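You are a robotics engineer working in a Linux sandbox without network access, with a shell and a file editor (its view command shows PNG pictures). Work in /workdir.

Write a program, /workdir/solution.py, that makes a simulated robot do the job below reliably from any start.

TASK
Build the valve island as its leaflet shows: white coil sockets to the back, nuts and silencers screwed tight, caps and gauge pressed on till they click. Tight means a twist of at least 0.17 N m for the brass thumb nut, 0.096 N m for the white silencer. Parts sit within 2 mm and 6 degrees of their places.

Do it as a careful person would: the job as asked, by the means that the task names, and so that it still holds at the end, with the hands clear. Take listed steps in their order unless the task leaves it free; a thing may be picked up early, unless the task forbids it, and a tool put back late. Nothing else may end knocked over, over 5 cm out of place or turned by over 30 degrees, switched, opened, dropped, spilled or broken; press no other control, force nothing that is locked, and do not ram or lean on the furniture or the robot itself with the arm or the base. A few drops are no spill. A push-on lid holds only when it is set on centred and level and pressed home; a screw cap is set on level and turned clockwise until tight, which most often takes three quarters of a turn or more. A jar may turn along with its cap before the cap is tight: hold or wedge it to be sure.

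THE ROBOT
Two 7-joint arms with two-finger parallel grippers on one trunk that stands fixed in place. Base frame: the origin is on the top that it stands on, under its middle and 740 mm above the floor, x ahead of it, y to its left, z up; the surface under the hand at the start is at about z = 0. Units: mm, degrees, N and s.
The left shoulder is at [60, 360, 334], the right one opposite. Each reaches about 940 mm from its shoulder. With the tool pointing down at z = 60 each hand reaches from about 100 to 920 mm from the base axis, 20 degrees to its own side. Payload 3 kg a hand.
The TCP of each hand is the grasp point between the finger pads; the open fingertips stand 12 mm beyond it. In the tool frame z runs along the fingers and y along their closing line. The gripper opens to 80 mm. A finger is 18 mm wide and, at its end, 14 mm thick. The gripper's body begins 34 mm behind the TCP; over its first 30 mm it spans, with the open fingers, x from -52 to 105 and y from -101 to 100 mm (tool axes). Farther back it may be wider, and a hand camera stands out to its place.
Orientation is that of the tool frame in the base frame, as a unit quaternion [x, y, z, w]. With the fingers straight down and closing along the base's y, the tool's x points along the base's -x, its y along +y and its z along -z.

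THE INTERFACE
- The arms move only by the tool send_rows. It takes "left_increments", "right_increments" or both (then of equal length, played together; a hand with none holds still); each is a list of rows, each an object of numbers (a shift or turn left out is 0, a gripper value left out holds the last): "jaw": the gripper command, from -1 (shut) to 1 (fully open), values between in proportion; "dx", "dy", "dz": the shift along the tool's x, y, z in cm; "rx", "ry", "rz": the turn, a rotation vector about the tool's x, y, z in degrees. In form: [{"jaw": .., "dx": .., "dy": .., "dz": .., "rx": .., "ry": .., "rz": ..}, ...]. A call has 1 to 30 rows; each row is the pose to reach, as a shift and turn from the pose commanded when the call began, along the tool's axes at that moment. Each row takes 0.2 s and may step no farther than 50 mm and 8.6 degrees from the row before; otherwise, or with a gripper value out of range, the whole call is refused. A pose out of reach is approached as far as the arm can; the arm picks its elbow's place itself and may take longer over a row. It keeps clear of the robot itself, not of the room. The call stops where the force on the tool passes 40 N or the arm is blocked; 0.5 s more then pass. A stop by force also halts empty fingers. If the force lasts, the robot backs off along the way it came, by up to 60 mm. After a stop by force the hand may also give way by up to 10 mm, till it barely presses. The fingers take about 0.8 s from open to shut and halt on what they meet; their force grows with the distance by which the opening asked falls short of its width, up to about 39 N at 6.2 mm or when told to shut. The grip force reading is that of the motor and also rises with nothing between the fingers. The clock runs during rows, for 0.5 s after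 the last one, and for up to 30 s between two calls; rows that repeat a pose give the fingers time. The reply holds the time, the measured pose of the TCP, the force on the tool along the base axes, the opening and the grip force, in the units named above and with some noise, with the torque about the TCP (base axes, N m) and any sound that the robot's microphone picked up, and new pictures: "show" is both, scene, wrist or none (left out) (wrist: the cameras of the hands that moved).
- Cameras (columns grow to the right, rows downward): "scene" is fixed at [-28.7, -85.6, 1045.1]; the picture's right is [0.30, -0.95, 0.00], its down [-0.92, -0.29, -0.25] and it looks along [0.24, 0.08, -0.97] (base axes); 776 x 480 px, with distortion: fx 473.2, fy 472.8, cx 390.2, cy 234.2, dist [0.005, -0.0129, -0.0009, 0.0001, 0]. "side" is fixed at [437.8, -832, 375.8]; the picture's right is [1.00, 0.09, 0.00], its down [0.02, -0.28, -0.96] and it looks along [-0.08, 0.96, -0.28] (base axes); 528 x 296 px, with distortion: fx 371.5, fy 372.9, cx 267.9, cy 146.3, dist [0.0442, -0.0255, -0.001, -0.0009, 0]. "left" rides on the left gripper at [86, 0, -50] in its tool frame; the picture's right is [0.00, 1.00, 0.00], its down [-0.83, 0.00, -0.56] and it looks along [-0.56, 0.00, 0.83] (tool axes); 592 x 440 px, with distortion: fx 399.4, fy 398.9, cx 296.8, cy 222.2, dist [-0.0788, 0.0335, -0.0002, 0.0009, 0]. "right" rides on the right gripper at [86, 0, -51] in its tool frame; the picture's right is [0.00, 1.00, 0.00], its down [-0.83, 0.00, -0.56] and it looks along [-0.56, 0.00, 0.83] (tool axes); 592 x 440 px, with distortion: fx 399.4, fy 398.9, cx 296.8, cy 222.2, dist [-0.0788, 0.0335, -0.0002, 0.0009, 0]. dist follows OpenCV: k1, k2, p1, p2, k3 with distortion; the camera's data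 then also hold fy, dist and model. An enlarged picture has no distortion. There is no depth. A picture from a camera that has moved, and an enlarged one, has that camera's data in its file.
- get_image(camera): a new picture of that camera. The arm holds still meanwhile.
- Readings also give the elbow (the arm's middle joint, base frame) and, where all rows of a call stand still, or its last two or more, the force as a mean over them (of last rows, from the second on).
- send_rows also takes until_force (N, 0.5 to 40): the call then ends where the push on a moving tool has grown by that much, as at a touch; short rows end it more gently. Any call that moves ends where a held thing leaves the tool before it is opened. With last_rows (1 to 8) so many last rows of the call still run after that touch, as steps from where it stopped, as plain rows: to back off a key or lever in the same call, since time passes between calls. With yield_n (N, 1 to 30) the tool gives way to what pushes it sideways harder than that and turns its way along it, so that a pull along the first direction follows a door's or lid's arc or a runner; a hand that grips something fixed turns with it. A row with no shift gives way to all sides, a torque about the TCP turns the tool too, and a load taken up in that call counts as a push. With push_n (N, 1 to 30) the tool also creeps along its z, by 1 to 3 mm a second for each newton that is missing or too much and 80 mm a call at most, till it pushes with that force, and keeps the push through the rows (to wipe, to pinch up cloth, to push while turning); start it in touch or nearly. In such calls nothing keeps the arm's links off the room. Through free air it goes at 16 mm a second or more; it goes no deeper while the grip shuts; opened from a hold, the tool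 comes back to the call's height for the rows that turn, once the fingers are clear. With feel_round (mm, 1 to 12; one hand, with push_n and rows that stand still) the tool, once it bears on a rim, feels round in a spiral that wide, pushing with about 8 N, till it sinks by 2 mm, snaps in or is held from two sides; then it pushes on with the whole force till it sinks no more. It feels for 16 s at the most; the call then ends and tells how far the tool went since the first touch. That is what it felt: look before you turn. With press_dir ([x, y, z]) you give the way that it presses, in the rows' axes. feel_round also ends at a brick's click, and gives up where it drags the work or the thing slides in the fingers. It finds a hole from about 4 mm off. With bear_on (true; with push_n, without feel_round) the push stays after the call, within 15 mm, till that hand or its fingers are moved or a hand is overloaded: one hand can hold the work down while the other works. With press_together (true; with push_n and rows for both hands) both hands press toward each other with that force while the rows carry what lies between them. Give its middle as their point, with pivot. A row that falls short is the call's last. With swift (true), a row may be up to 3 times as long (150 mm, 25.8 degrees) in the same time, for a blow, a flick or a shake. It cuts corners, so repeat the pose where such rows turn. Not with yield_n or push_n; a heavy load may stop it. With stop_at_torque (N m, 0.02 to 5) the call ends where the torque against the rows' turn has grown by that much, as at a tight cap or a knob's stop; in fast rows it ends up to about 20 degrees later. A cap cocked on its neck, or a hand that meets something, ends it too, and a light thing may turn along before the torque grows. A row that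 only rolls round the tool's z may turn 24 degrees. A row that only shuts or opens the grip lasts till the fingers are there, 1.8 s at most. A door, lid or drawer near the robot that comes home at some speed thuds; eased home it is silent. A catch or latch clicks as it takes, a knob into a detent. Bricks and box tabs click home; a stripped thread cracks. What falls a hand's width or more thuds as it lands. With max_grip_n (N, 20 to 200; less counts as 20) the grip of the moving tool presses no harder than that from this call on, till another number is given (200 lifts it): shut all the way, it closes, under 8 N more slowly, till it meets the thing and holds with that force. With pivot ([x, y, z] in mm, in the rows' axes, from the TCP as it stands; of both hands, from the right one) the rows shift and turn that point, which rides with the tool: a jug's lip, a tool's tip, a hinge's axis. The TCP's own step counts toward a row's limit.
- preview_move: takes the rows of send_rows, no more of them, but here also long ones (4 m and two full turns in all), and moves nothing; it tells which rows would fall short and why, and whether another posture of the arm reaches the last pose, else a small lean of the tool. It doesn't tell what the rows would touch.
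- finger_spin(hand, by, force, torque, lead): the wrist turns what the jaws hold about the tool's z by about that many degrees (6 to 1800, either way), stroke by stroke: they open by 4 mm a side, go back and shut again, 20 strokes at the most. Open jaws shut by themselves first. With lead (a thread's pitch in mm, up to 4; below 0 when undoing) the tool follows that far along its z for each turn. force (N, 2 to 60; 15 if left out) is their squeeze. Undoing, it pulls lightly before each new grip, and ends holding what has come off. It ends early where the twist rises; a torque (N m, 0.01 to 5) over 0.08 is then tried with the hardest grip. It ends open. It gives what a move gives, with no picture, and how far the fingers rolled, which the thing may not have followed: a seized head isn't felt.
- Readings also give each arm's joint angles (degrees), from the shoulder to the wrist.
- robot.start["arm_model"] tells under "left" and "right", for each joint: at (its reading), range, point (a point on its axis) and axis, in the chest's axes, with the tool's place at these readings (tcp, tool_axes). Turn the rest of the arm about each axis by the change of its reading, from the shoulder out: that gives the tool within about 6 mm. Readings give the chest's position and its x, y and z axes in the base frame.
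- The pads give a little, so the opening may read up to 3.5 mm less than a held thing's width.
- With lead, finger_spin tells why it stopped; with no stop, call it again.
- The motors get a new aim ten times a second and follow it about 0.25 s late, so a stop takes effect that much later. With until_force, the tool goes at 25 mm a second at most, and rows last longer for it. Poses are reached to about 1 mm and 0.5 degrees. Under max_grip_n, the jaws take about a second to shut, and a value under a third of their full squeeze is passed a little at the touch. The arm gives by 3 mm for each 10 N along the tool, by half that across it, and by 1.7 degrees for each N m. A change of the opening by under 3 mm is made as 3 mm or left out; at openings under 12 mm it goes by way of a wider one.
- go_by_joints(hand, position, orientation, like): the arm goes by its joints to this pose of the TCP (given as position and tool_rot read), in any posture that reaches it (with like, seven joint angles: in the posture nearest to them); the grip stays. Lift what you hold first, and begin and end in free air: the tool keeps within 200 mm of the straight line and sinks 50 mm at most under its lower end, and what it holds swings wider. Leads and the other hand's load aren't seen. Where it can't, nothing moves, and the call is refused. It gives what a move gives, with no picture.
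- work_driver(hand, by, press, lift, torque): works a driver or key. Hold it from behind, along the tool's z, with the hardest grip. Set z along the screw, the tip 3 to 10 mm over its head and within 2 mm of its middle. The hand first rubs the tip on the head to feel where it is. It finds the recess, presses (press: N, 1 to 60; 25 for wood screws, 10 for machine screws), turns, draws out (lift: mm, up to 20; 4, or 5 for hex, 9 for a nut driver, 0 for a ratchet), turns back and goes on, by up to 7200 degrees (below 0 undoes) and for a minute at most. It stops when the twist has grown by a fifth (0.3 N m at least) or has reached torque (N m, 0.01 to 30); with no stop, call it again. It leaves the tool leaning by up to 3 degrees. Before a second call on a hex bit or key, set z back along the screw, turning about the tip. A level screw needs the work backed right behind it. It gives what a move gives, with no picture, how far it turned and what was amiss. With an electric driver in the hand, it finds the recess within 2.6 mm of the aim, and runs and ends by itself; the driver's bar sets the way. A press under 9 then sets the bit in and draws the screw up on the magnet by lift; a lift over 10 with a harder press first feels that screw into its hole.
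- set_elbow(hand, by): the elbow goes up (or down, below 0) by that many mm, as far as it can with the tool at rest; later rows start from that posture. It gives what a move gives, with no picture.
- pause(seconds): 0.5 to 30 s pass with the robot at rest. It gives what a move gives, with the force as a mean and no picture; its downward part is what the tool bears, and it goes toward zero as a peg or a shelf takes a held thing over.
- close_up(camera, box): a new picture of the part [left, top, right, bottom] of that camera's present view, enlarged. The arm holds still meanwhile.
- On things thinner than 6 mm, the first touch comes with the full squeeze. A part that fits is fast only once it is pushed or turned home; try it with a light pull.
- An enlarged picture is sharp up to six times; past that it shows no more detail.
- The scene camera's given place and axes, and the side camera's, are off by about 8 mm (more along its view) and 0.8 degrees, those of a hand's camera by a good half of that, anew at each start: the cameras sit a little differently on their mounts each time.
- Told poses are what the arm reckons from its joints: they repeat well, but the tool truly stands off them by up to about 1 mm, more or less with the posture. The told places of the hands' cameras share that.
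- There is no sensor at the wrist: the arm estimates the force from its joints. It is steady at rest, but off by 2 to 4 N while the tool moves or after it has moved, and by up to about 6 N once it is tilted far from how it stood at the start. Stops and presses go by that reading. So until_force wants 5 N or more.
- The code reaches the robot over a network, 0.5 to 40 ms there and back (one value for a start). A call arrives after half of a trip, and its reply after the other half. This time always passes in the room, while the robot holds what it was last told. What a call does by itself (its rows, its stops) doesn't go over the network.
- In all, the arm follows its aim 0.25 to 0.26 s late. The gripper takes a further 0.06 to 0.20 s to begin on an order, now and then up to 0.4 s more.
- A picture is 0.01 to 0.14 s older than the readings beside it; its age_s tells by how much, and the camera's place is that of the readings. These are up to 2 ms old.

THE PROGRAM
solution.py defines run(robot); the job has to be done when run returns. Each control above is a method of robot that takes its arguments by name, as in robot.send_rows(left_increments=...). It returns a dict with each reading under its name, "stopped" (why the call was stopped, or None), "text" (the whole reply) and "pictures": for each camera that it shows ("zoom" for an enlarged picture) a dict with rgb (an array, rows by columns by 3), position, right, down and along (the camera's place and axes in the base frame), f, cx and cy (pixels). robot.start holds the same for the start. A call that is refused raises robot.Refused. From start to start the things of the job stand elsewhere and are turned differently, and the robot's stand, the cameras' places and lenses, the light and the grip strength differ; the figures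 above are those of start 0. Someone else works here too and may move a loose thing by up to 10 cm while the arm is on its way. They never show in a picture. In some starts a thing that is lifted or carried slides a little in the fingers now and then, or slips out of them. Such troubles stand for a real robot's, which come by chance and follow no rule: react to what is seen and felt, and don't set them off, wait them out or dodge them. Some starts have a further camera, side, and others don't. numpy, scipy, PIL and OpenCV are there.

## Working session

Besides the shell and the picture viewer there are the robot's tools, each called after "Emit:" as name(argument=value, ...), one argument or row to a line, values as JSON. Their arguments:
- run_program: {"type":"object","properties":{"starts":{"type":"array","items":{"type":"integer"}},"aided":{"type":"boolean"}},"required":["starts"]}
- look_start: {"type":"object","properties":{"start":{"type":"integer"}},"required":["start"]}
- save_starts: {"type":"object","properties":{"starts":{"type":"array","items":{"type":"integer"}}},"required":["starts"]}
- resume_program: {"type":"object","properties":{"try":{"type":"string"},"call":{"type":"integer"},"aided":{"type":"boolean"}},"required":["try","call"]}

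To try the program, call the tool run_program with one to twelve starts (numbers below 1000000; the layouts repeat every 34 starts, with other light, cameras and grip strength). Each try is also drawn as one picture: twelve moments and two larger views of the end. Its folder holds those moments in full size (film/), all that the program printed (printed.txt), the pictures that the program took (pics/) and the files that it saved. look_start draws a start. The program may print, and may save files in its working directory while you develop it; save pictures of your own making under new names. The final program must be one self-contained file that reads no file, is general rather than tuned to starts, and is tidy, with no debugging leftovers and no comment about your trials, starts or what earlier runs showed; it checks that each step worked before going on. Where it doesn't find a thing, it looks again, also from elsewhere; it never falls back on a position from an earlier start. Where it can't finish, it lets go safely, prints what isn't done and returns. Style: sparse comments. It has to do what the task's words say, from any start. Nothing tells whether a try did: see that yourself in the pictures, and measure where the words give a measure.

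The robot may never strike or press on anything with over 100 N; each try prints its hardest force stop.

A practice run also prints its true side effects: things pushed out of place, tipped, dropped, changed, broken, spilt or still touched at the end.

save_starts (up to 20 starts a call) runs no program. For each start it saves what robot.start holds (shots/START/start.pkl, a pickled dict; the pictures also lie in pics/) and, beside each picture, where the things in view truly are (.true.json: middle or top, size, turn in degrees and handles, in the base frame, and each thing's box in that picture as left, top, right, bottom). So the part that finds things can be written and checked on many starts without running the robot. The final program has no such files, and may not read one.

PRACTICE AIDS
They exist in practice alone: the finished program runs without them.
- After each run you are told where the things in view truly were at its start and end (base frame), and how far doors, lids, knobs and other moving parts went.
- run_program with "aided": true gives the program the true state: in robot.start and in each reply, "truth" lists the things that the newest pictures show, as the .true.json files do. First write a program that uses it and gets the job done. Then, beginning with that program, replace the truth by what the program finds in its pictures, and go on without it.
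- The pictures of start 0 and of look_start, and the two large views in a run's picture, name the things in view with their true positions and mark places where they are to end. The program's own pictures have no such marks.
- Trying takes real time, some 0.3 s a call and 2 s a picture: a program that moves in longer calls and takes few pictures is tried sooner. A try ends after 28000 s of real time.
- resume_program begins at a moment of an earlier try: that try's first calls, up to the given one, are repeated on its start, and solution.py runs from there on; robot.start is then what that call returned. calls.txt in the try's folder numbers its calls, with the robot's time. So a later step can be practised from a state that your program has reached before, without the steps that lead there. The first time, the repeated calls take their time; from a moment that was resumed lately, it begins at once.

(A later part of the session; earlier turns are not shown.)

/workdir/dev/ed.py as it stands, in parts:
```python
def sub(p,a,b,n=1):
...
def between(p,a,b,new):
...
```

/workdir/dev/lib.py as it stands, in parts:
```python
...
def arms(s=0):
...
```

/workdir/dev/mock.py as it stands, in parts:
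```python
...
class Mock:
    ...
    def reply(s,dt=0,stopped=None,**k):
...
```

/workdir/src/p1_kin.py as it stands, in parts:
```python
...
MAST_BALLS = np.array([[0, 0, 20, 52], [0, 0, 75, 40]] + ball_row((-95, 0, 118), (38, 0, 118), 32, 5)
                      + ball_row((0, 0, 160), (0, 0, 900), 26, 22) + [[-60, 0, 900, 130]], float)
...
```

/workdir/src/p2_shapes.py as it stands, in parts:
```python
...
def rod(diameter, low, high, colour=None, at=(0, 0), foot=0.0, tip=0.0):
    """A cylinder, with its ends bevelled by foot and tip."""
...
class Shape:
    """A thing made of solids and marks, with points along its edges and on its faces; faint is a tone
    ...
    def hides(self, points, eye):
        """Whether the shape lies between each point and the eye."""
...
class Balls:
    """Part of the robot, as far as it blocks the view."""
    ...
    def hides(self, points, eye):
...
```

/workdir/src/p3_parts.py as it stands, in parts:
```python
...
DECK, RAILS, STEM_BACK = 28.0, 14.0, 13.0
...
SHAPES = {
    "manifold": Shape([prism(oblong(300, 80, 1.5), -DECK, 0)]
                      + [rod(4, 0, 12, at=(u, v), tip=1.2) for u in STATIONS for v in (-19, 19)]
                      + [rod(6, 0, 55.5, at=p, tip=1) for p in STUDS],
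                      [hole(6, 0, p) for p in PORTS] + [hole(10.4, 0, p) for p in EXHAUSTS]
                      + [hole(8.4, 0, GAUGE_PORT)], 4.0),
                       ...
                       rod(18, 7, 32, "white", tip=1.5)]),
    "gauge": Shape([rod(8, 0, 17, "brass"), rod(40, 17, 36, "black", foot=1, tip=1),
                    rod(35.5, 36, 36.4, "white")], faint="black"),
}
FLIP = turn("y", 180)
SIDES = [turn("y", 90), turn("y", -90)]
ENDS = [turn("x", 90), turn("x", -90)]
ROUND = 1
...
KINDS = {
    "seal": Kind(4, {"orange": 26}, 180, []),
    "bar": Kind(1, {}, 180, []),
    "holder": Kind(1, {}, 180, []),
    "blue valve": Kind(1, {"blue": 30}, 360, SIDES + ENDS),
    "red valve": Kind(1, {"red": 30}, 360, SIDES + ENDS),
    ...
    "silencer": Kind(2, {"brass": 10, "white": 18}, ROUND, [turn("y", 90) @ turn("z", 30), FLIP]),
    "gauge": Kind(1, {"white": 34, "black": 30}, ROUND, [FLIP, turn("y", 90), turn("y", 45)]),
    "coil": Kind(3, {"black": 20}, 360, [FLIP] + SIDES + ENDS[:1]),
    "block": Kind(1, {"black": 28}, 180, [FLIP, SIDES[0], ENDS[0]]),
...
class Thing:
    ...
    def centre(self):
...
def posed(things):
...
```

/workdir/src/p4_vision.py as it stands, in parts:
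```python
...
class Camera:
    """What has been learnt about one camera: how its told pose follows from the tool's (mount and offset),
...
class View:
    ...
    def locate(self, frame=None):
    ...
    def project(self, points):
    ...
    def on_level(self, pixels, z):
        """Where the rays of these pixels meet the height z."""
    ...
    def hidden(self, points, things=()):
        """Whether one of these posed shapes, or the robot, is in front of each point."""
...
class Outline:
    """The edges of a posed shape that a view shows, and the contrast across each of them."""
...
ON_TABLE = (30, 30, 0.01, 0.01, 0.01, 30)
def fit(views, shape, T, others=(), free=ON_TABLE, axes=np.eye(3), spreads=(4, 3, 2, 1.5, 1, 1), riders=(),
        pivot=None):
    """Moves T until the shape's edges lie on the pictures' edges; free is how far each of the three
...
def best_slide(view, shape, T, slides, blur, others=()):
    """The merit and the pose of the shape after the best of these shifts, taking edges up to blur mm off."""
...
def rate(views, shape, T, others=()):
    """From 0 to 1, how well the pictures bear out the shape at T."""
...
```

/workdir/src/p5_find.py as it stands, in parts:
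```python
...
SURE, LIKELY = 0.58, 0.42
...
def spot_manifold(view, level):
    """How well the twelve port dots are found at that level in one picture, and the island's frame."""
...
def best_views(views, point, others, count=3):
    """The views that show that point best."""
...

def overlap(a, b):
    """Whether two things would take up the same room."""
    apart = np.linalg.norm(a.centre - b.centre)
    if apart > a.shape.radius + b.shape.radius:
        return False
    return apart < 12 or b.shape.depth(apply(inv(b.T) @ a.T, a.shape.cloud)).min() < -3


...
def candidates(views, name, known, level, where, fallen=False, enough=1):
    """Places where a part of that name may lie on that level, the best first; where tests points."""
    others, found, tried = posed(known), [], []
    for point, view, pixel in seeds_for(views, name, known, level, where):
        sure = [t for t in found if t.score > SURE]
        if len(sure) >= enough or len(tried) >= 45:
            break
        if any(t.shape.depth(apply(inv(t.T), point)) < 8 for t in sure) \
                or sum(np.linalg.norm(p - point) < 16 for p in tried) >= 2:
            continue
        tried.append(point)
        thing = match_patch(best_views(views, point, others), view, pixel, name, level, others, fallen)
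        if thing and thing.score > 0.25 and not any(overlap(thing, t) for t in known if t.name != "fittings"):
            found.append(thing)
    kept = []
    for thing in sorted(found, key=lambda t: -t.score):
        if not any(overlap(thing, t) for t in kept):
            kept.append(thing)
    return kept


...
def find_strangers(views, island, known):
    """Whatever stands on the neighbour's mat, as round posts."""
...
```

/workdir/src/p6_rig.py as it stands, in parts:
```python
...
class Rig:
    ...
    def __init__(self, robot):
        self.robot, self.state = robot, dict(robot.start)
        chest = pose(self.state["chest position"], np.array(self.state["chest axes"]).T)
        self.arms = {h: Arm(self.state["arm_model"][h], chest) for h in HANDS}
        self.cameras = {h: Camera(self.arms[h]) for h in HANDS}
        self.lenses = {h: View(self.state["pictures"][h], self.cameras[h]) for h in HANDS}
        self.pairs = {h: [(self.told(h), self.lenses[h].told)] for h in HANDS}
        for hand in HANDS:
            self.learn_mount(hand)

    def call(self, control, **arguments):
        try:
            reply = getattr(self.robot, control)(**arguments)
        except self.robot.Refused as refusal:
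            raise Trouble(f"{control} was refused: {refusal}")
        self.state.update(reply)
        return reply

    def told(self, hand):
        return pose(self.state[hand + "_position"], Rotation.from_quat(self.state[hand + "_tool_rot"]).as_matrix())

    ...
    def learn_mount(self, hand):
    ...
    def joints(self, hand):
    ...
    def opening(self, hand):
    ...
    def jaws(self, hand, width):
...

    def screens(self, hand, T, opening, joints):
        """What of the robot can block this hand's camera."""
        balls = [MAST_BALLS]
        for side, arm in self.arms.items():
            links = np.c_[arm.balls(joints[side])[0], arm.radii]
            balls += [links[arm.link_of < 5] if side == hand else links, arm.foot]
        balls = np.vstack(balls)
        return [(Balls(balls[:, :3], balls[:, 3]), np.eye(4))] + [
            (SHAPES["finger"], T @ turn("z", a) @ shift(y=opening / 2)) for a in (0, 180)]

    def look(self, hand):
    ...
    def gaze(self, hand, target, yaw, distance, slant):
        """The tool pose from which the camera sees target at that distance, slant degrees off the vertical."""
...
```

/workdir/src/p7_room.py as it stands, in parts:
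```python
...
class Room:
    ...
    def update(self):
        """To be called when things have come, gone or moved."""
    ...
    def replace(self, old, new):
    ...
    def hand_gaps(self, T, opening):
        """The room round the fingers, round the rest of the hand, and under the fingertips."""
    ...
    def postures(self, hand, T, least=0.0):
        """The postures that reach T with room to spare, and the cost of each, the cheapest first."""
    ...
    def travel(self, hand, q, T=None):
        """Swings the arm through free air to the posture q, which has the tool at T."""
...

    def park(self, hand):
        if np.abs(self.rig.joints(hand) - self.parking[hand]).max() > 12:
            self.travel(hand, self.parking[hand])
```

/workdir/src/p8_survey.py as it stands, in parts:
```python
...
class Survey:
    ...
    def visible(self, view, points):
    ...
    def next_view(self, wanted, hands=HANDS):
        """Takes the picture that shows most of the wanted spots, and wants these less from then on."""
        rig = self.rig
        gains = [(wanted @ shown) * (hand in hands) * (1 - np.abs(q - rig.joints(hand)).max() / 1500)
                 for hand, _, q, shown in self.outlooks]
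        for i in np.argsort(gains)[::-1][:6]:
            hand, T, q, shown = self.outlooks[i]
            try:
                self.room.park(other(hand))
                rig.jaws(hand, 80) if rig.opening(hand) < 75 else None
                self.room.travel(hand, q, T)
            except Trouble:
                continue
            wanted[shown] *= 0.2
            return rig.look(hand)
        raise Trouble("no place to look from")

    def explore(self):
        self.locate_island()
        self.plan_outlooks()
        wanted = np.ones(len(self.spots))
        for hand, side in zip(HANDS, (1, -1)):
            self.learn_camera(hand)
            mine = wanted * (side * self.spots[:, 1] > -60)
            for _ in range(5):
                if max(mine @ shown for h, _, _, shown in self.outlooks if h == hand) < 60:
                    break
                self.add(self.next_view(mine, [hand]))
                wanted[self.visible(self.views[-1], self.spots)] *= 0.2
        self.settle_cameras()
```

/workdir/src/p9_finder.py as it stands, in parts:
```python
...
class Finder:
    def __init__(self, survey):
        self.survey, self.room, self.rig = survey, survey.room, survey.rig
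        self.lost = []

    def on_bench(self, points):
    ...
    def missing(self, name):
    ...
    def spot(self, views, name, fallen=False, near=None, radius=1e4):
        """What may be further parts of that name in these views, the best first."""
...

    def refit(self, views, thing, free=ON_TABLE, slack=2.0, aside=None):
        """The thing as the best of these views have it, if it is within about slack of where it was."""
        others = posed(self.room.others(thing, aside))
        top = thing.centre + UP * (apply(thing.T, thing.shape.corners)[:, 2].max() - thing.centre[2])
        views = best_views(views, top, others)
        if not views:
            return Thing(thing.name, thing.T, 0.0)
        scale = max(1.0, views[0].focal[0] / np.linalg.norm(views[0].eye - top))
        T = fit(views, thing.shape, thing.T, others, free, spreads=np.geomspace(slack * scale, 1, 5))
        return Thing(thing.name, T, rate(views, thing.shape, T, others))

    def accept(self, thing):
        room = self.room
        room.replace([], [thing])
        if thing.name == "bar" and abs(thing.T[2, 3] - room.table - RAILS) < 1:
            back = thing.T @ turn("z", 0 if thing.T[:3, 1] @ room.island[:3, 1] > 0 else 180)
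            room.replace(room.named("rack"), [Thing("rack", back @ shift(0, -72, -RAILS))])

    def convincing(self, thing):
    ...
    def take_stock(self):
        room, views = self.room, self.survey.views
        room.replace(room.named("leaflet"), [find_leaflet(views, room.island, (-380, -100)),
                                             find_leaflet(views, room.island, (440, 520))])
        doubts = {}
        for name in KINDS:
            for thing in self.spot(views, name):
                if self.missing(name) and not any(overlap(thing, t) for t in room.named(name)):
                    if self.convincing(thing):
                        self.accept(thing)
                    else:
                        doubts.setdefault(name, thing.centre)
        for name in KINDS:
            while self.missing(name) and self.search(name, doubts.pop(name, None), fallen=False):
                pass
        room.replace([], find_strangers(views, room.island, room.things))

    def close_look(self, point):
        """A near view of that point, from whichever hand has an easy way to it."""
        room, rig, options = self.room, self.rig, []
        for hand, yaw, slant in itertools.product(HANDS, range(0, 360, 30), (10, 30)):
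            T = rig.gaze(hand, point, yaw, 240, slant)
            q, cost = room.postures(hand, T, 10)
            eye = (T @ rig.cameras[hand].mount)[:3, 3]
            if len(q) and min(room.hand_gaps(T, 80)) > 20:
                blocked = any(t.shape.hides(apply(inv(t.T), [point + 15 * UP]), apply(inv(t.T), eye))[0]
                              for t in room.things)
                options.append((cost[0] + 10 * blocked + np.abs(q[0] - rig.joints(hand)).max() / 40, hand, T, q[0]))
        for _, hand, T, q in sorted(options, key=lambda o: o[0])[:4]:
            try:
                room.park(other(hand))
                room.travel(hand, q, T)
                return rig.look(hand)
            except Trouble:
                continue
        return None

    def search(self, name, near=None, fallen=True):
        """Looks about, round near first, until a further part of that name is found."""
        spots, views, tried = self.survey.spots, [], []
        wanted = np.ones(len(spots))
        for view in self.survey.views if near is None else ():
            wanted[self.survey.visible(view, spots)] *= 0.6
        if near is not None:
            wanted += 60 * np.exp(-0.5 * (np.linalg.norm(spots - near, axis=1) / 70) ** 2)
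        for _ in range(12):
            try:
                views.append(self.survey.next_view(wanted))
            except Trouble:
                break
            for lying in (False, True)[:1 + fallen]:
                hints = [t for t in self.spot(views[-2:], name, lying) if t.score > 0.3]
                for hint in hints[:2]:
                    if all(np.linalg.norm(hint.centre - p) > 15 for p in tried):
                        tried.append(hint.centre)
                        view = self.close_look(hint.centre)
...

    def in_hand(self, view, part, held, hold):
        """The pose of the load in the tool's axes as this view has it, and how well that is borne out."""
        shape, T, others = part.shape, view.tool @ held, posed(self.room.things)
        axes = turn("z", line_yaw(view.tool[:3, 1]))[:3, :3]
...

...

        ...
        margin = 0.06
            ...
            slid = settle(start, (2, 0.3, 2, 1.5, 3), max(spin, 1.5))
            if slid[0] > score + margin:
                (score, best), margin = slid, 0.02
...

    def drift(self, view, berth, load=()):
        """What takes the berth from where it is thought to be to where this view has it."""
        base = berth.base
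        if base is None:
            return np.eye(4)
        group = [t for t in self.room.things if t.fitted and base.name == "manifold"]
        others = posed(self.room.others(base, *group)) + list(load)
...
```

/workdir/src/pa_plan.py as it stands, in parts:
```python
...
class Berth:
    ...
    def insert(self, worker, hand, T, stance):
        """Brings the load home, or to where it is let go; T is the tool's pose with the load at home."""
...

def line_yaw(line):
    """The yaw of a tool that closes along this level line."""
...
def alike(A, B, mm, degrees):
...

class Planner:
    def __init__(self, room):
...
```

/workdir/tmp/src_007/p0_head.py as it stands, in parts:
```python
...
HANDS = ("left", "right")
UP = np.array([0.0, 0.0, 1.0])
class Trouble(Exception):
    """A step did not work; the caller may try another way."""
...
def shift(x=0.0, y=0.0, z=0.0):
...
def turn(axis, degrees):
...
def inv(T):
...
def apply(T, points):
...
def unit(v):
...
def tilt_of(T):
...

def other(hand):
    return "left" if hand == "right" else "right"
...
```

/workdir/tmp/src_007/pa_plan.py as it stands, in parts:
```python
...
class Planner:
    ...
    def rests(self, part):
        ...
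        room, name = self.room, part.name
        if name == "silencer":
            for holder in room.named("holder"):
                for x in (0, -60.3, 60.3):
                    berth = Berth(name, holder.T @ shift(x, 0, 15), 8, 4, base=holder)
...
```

View /workdir/tmp/a.png

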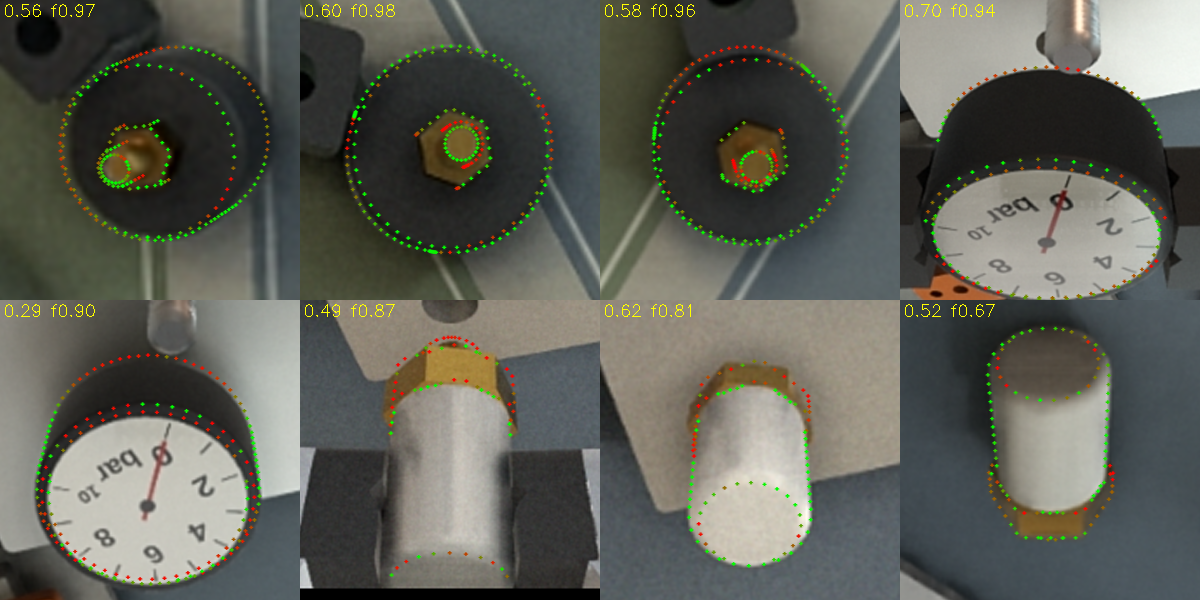

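```bash
cd /workdir; sed -n 52,76p src/p8_survey.py; python3 - <<'E'
import sys; sys.path.insert(0,'dev')
from ed import *
sub('p3','''Shape([rod(8, 0, 17, "brass"), rod(40, 17, 36, "black", foot=1, tip=1),
                    rod(35.5, 36, 36.4, "white")], faint="black")''','''Shape([rod(8, 0, 10.5, "brass", foot=1), rod(13.8, 10.5, 17, "brass"),
                    rod(40, 17, 36, "black", foot=1, tip=1), rod(35.5, 36, 36.4, "white")], faint="black")''')
sub('p3','turn("y", 45)]','turn("y", 47)]')
sub('p3','[FLIP] + SIDES + ENDS[:1]','[FLIP] + SIDES + ENDS')
sub('p5','''    if name == "silencer":
        rests = kind.fallen if fallen else kind.fallen[:1]
''','''    if name == "silencer" and not fallen:
        rests = kind.fallen[:1]
''')
sub('p5','''def overlap(a, b):
    """Whether two things would take up the same room."""''','''def overlap(a, b, by=3):
    """Whether two things would take up the same room."""''')
sub('p5','.min() < -3\n','.min() < -by\n')
sub('p5','''        if thing and thing.score > 0.25 and not any(overlap(thing, t) for t in known if t.name != "fittings"):
''','''        if thing and thing.score > 0.25 and not any(overlap(thing, t, 7 if fallen and t.loose else 3)
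                                                    for t in known if t.name != "fittings"):
''')
sub('p6','''    def call(self, control, **arguments):''','''        self.sounds = []

    def call(self, control, **arguments):''')
sub('p6','''            self.learn_mount(hand)

        self.sounds''','''            self.learn_mount(hand)
        self.sounds''')
sub('p6','''        self.state.update(reply)
        return reply
''','''        self.state.update(reply)
        if reply.get("heard"):
            self.sounds.append(str(reply["heard"]))
        return reply
''')
sub('p6','''    def screens(self, hand, T, opening, joints):
        """What of the robot can block this hand's camera."""
        balls = [MAST_BALLS]
        for side, arm in self.arms.items():
            links = np.c_[arm.balls(joints[side])[0], arm.radii]
            balls += [links[arm.link_of < 5] if side == hand else links, arm.foot]
        balls = np.vstack(balls)
        return [(Balls(balls[:, :3], balls[:, 3]), np.eye(4))] + [
            (SHAPES["finger"], T @ turn("z", a) @ shift(y=opening / 2)) for a in (0, 180)]
''','''    def bulk(self, joints, hand=None):
        """The robot as one posed shape, without the wrist of that hand."""
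        balls = [MAST_BALLS]
        for side, arm in self.arms.items():
            links = np.c_[arm.balls(joints[side])[0], arm.radii]
            balls += [links[arm.link_of < 5] if side == hand else links, arm.foot]
        balls = np.vstack(balls)
        return Balls(balls[:, :3], balls[:, 3]), np.eye(4)

    def screens(self, hand, T, opening, joints):
        """What of the robot can block this hand's camera."""
        fingers = [(SHAPES["finger"], T @ turn("z", a) @ shift(y=opening / 2)) for a in (0, 180)]
        return [self.bulk(joints, hand)] + fingers
''')

between('p9','    def refit(self','    def accept(self','''    def refit(self, views, thing, free=ON_TABLE, slack=2.0, aside=None):
        """The thing as the best of these views have it, if it is within about slack of where it was."""
        others, best = posed(self.room.others(thing, aside)), Thing(thing.name, thing.T, 0.0)
        top = thing.centre + UP * (apply(thing.T, thing.shape.corners)[:, 2].max() - thing.centre[2])
        views = best_views(views, top, others)
        spins = (0, 20, 40) if thing.name == "silencer" and tilt_of(thing.T) < 30 else (0,)
        for spin in spins if views else ():
            scale = max(1.0, views[0].focal[0] / np.linalg.norm(views[0].eye - top))
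            T = fit(views, thing.shape, thing.T @ turn("z", spin), others, free,
                    spreads=np.geomspace(slack * scale, 1, 5))
            best = max(best, Thing(thing.name, T, rate(views, thing.shape, T, others)), key=lambda t: t.score)
        return best

''')
between('p9','        room.replace([], find_strangers(','    def in_hand(self','''        room.replace([], find_strangers(views, room.island, room.things))
        self.before = self.survey.overview(), posed(room.things)

    def close_look(self, point, earlier=()):
        """A near view of that point, from a hand that has an easy way to it and from another side than earlier."""
        room, rig, options = self.room, self.rig, []
        for hand, yaw, slant in itertools.product(HANDS, range(0, 360, 30), (10, 30)):
            T = rig.gaze(hand, point, yaw, 240, slant)
            q, cost = room.postures(hand, T, 10)
            eye = (T @ rig.cameras[hand].mount)[:3, 3]
            if len(q) and min(room.hand_gaps(T, 80)) > 20:
                blocked = any(t.shape.hides(apply(inv(t.T), [point + 15 * UP]), apply(inv(t.T), eye))[0]
                              for t in room.things if np.linalg.norm(t.centre - point) > 10)
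                again = any(unit(view.eye - point) @ unit(eye - point) > 0.8 for view in earlier)
                way = np.abs(q[0] - rig.joints(hand)).max() / 40
                options.append((cost[0] + 10 * blocked + 10 * again + way, hand, T, q[0]))
        for _, hand, T, q in sorted(options, key=lambda o: o[0])[:4]:
            try:
                return self.survey.look_from(hand, q, T)
            except Trouble:
                continue
        return None

    def changes(self):
        """Places where the scene camera shows a change since the stocktaking that no known move explains."""
        (old, then), new, now = self.before, self.survey.overview(), posed(self.room.things)
        change = np.log(new.smooth + 8) - np.log(old.smooth + 8)
        change = np.linalg.norm(change - np.median(change, axis=(0, 1)), axis=2) > 0.3
        rows, cols = np.nonzero(cv2.morphologyEx(np.uint8(change), cv2.MORPH_OPEN, np.ones((3, 3))))
        pixels, out = np.c_[cols, rows], []
        moved = [apply(T, shape.cloud) for first, second in ((then, now), (now, then)) for shape, T in first
                 if not any(s is shape and alike(T, S, 4, 180) for s, S in second)]
        if len(pixels):
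            points = new.on_level(pixels, self.room.table + 12)
            apart = cKDTree(new.project(np.vstack(moved + [[0, 0, 0]]))).query(pixels)[0]
            keep = self.on_bench(points) & (apart > 4) & ~new.hidden(points)
            points = points[keep]
            while len(points) > 5 and len(out) < 4:
                out.append(points[np.argmax(cKDTree(points).query_ball_point(points, 15, return_length=True))])
                points = points[np.linalg.norm(points - out[-1], axis=1) > 80]
        return out

    def leads(self, name, near, fallen):
        """Places where a part of that name may be: near, then where something has changed, then by wide views."""
        spots, views = self.survey.spots, []
        wanted = np.ones(len(spots))
        if near is None:
            for view in self.survey.views:
                wanted[self.survey.visible(view, spots)] *= 0.6
        else:
            yield np.r_[near[:2], self.room.table + 15]
            wanted += 60 * np.exp(-0.5 * (np.linalg.norm(spots - near, axis=1) / 70) ** 2)
        if self.before:
            yield from self.changes()
        for _ in range(8):
            views.append(self.survey.next_view(wanted))
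            hints = [t for lying in {False, fallen} for t in self.spot(views[-2:], name, lying) if t.score > 0.33]
            yield from (t.centre for t in sorted(hints, key=lambda t: -t.score)[:2])

    def inspect(self, name, point, fallen):
        """The part of that name that lies near that point; in doubt it is looked at from a second side."""
        views, radius = [], 110
        for _ in range(2):
            if (view := self.close_look(point, views)) is None:
                break
            views.append(view)
            self.refresh(view, point)
            found = self.spot(views, name, fallen, point, radius)
            if not found or found[0].score < 0.25:
                break
            best = found[0]
            if len(views) > 1 and best.score < SURE and fallen:
                leaning = self.refit(views, best, (5, 5, 5, 10, 10, 10), 3.0)
                best = leaning if leaning.score > best.score + 0.1 else best
            if best.score > 0.68 or (len(views) > 1 and self.convincing(best)):
                return best
            point, radius = best.centre, 45
        return None

    def search(self, name, near=None, fallen=True):
        """Looks about until a further part of that name is found."""
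        tried = []
        try:
            for point in self.leads(name, near, fallen):
                if all(np.linalg.norm(point - p) > 20 for p in tried):
                    tried.append(point)
                    if found := self.inspect(name, point, fallen):
                        self.accept(found)
                        return found
        except Trouble as trouble:
            print(f"Looking for the {name}: {trouble}")
        return None

    def lose(self, thing):
        self.room.replace([thing], [])
        self.lost.append(thing)

    def refresh(self, view, point, but=None):
        """Brings the loose things round that point up to date from a near view; those not there are lost."""
        room = self.room
        for thing in room.others(but):
            if thing.loose and np.linalg.norm(thing.centre - point) < 130 \\
                    and Outline(view, thing.shape, thing.T, posed(room.others(thing))).share > 0.7:
                seen = self.refit([view], thing, slack=3.0)
                if self.convincing(seen):
                    thing.T, thing.score = seen.T, seen.score
                elif seen.score < 0.15:
                    self.lose(thing)
        room.update()

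    def confirm(self, view, part):
        """Makes sure from a near view that the part and its neighbours are where they are thought to be."""
        seen = self.refit([view], part, slack=3.0)
        if self.convincing(seen) or (seen.score > 0.33 and alike(seen.T, part.T, 2.5, 5)):
            part.T, part.score = seen.T, seen.score
        else:
            self.lose(part)
        self.refresh(view, part.centre, part)
        if self.lost:
            raise Trouble(f"the {self.lost[0].name} is not where it was")

    def find_lost(self):
        while self.lost:
            self.lost.sort(key=lambda t: t.name != "holder")
            thing = self.lost.pop(0)
            if self.missing(thing.name):
                self.search(thing.name, thing.centre)

''')
sub('p9','self.lost = []','self.lost, self.before = [], None')
sub('p9','if slid[0] > score + margin:','if slid[0] > max(score + margin, 0.5):')
sub('p9','''        base = berth.base
        if base is None:
            return np.eye(4)
''','''        base = berth.base
''')
open('src/p9_finder.py','a').write('''
    def at_berth(self, view, part, berth):
        """The part that was set on the berth, as this view has it."""
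        drift = self.drift(view, berth, [(part.shape, part.T)])
        home, spin = drift @ part.T, 0.01 if KINDS[part.name].period == ROUND and part.name != "silencer" else 5
        _, high = best_slide(view, part.shape, home, np.arange(0, berth.entry + 1, 0.4)[:, None] * UP, 0.5,
                             posed(self.room.others(part)))
        seen, raised = (self.refit([view], Thing(part.name, T), (0.5, 0.5, 2, 2, 2, spin), aside=part)
                        for T in (home, high))
        seen = raised if raised.score > seen.score + 0.1 else seen
        return Thing(part.name, inv(drift) @ seen.T, seen.score)
''')
between('p8','''            try:
                self.room.park(other(hand))
                rig.jaws(hand, 80)''','    def explore(self):','''            try:
                view = self.look_from(hand, q, T)
            except Trouble:
                continue
            wanted[shown] *= 0.2
            return view
        raise Trouble("no place to look from")

    def look_from(self, hand, q, T):
        self.room.park(other(hand))
        self.room.travel(hand, q, T)
        if self.rig.opening(hand) < 75:
            self.rig.jaws(hand, 80)
        return self.rig.look(hand)

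    def overview(self):
        """The scene camera's picture with both arms parked, roughly set right on the manifold."""
        for hand in HANDS:
            self.room.park(hand, 1)
        picture = self.rig.call("get_image", camera="scene")["pictures"]["scene"]
        view = View(picture, Camera(), screens=[self.rig.bulk(self.room.parking)])
        score, T = spot_manifold(view, DECK)
        if self.scene_error is None and score > 0.4:
            self.scene_error = (T - self.room.island)[:3, 3]
        if self.scene_error is not None and np.linalg.norm(self.scene_error) < 40:
            view.locate(shift(*-self.scene_error) @ view.frame)
        return view

''')
sub('p7','''    def park(self, hand):
        if np.abs(self.rig.joints(hand) - self.parking[hand]).max() > 12:''','''    def park(self, hand, within=12):
        if np.abs(self.rig.joints(hand) - self.parking[hand]).max() > within:''')
s=open('src/pa_plan.py').read();i=s.index('def line_yaw');j=s.index('class Planner:');open('src/p0_head.py','a').write('');blk=s[i:j]
open('src/pa_plan.py','w').write(s[:i]+s[j:]);sub('p0','def other(hand):',blk+'def other(hand):')
E
```

```text
class Survey:
    """Finds the island, learns the hand cameras on it, and finds the things round it."""

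    def __init__(self, room):
        self.room, self.rig = room, room.rig
        self.views, self.sightings, self.outlooks = [], [], None

    def set_island(self, T):
        room = self.room
        room.island, room.table = T, T[2, 3] - DECK
        for thing in room.things:
            if thing.name in ("manifold", "fittings"):
                thing.T = T
        room.update()

    def locate_island(self):
        room, rig = self.room, self.rig
        T = sight_manifold(View(rig.state["pictures"]["scene"], Camera()))
        for hand, y in (("left", 300), ("right", -100), ("left", 100), ("left", 520), ("right", -350)):
            if T is None:
                room.reach(hand, rig.gaze(hand, np.array([280, y, 0.0]), 0, 480, 0))
                T = sight_manifold(rig.look(hand))
        if T is None:
            raise Trouble("the manifold was not found")
        T = shift(*T[:2, 3], DECK) @ turn("z", yaw_of(T))
```

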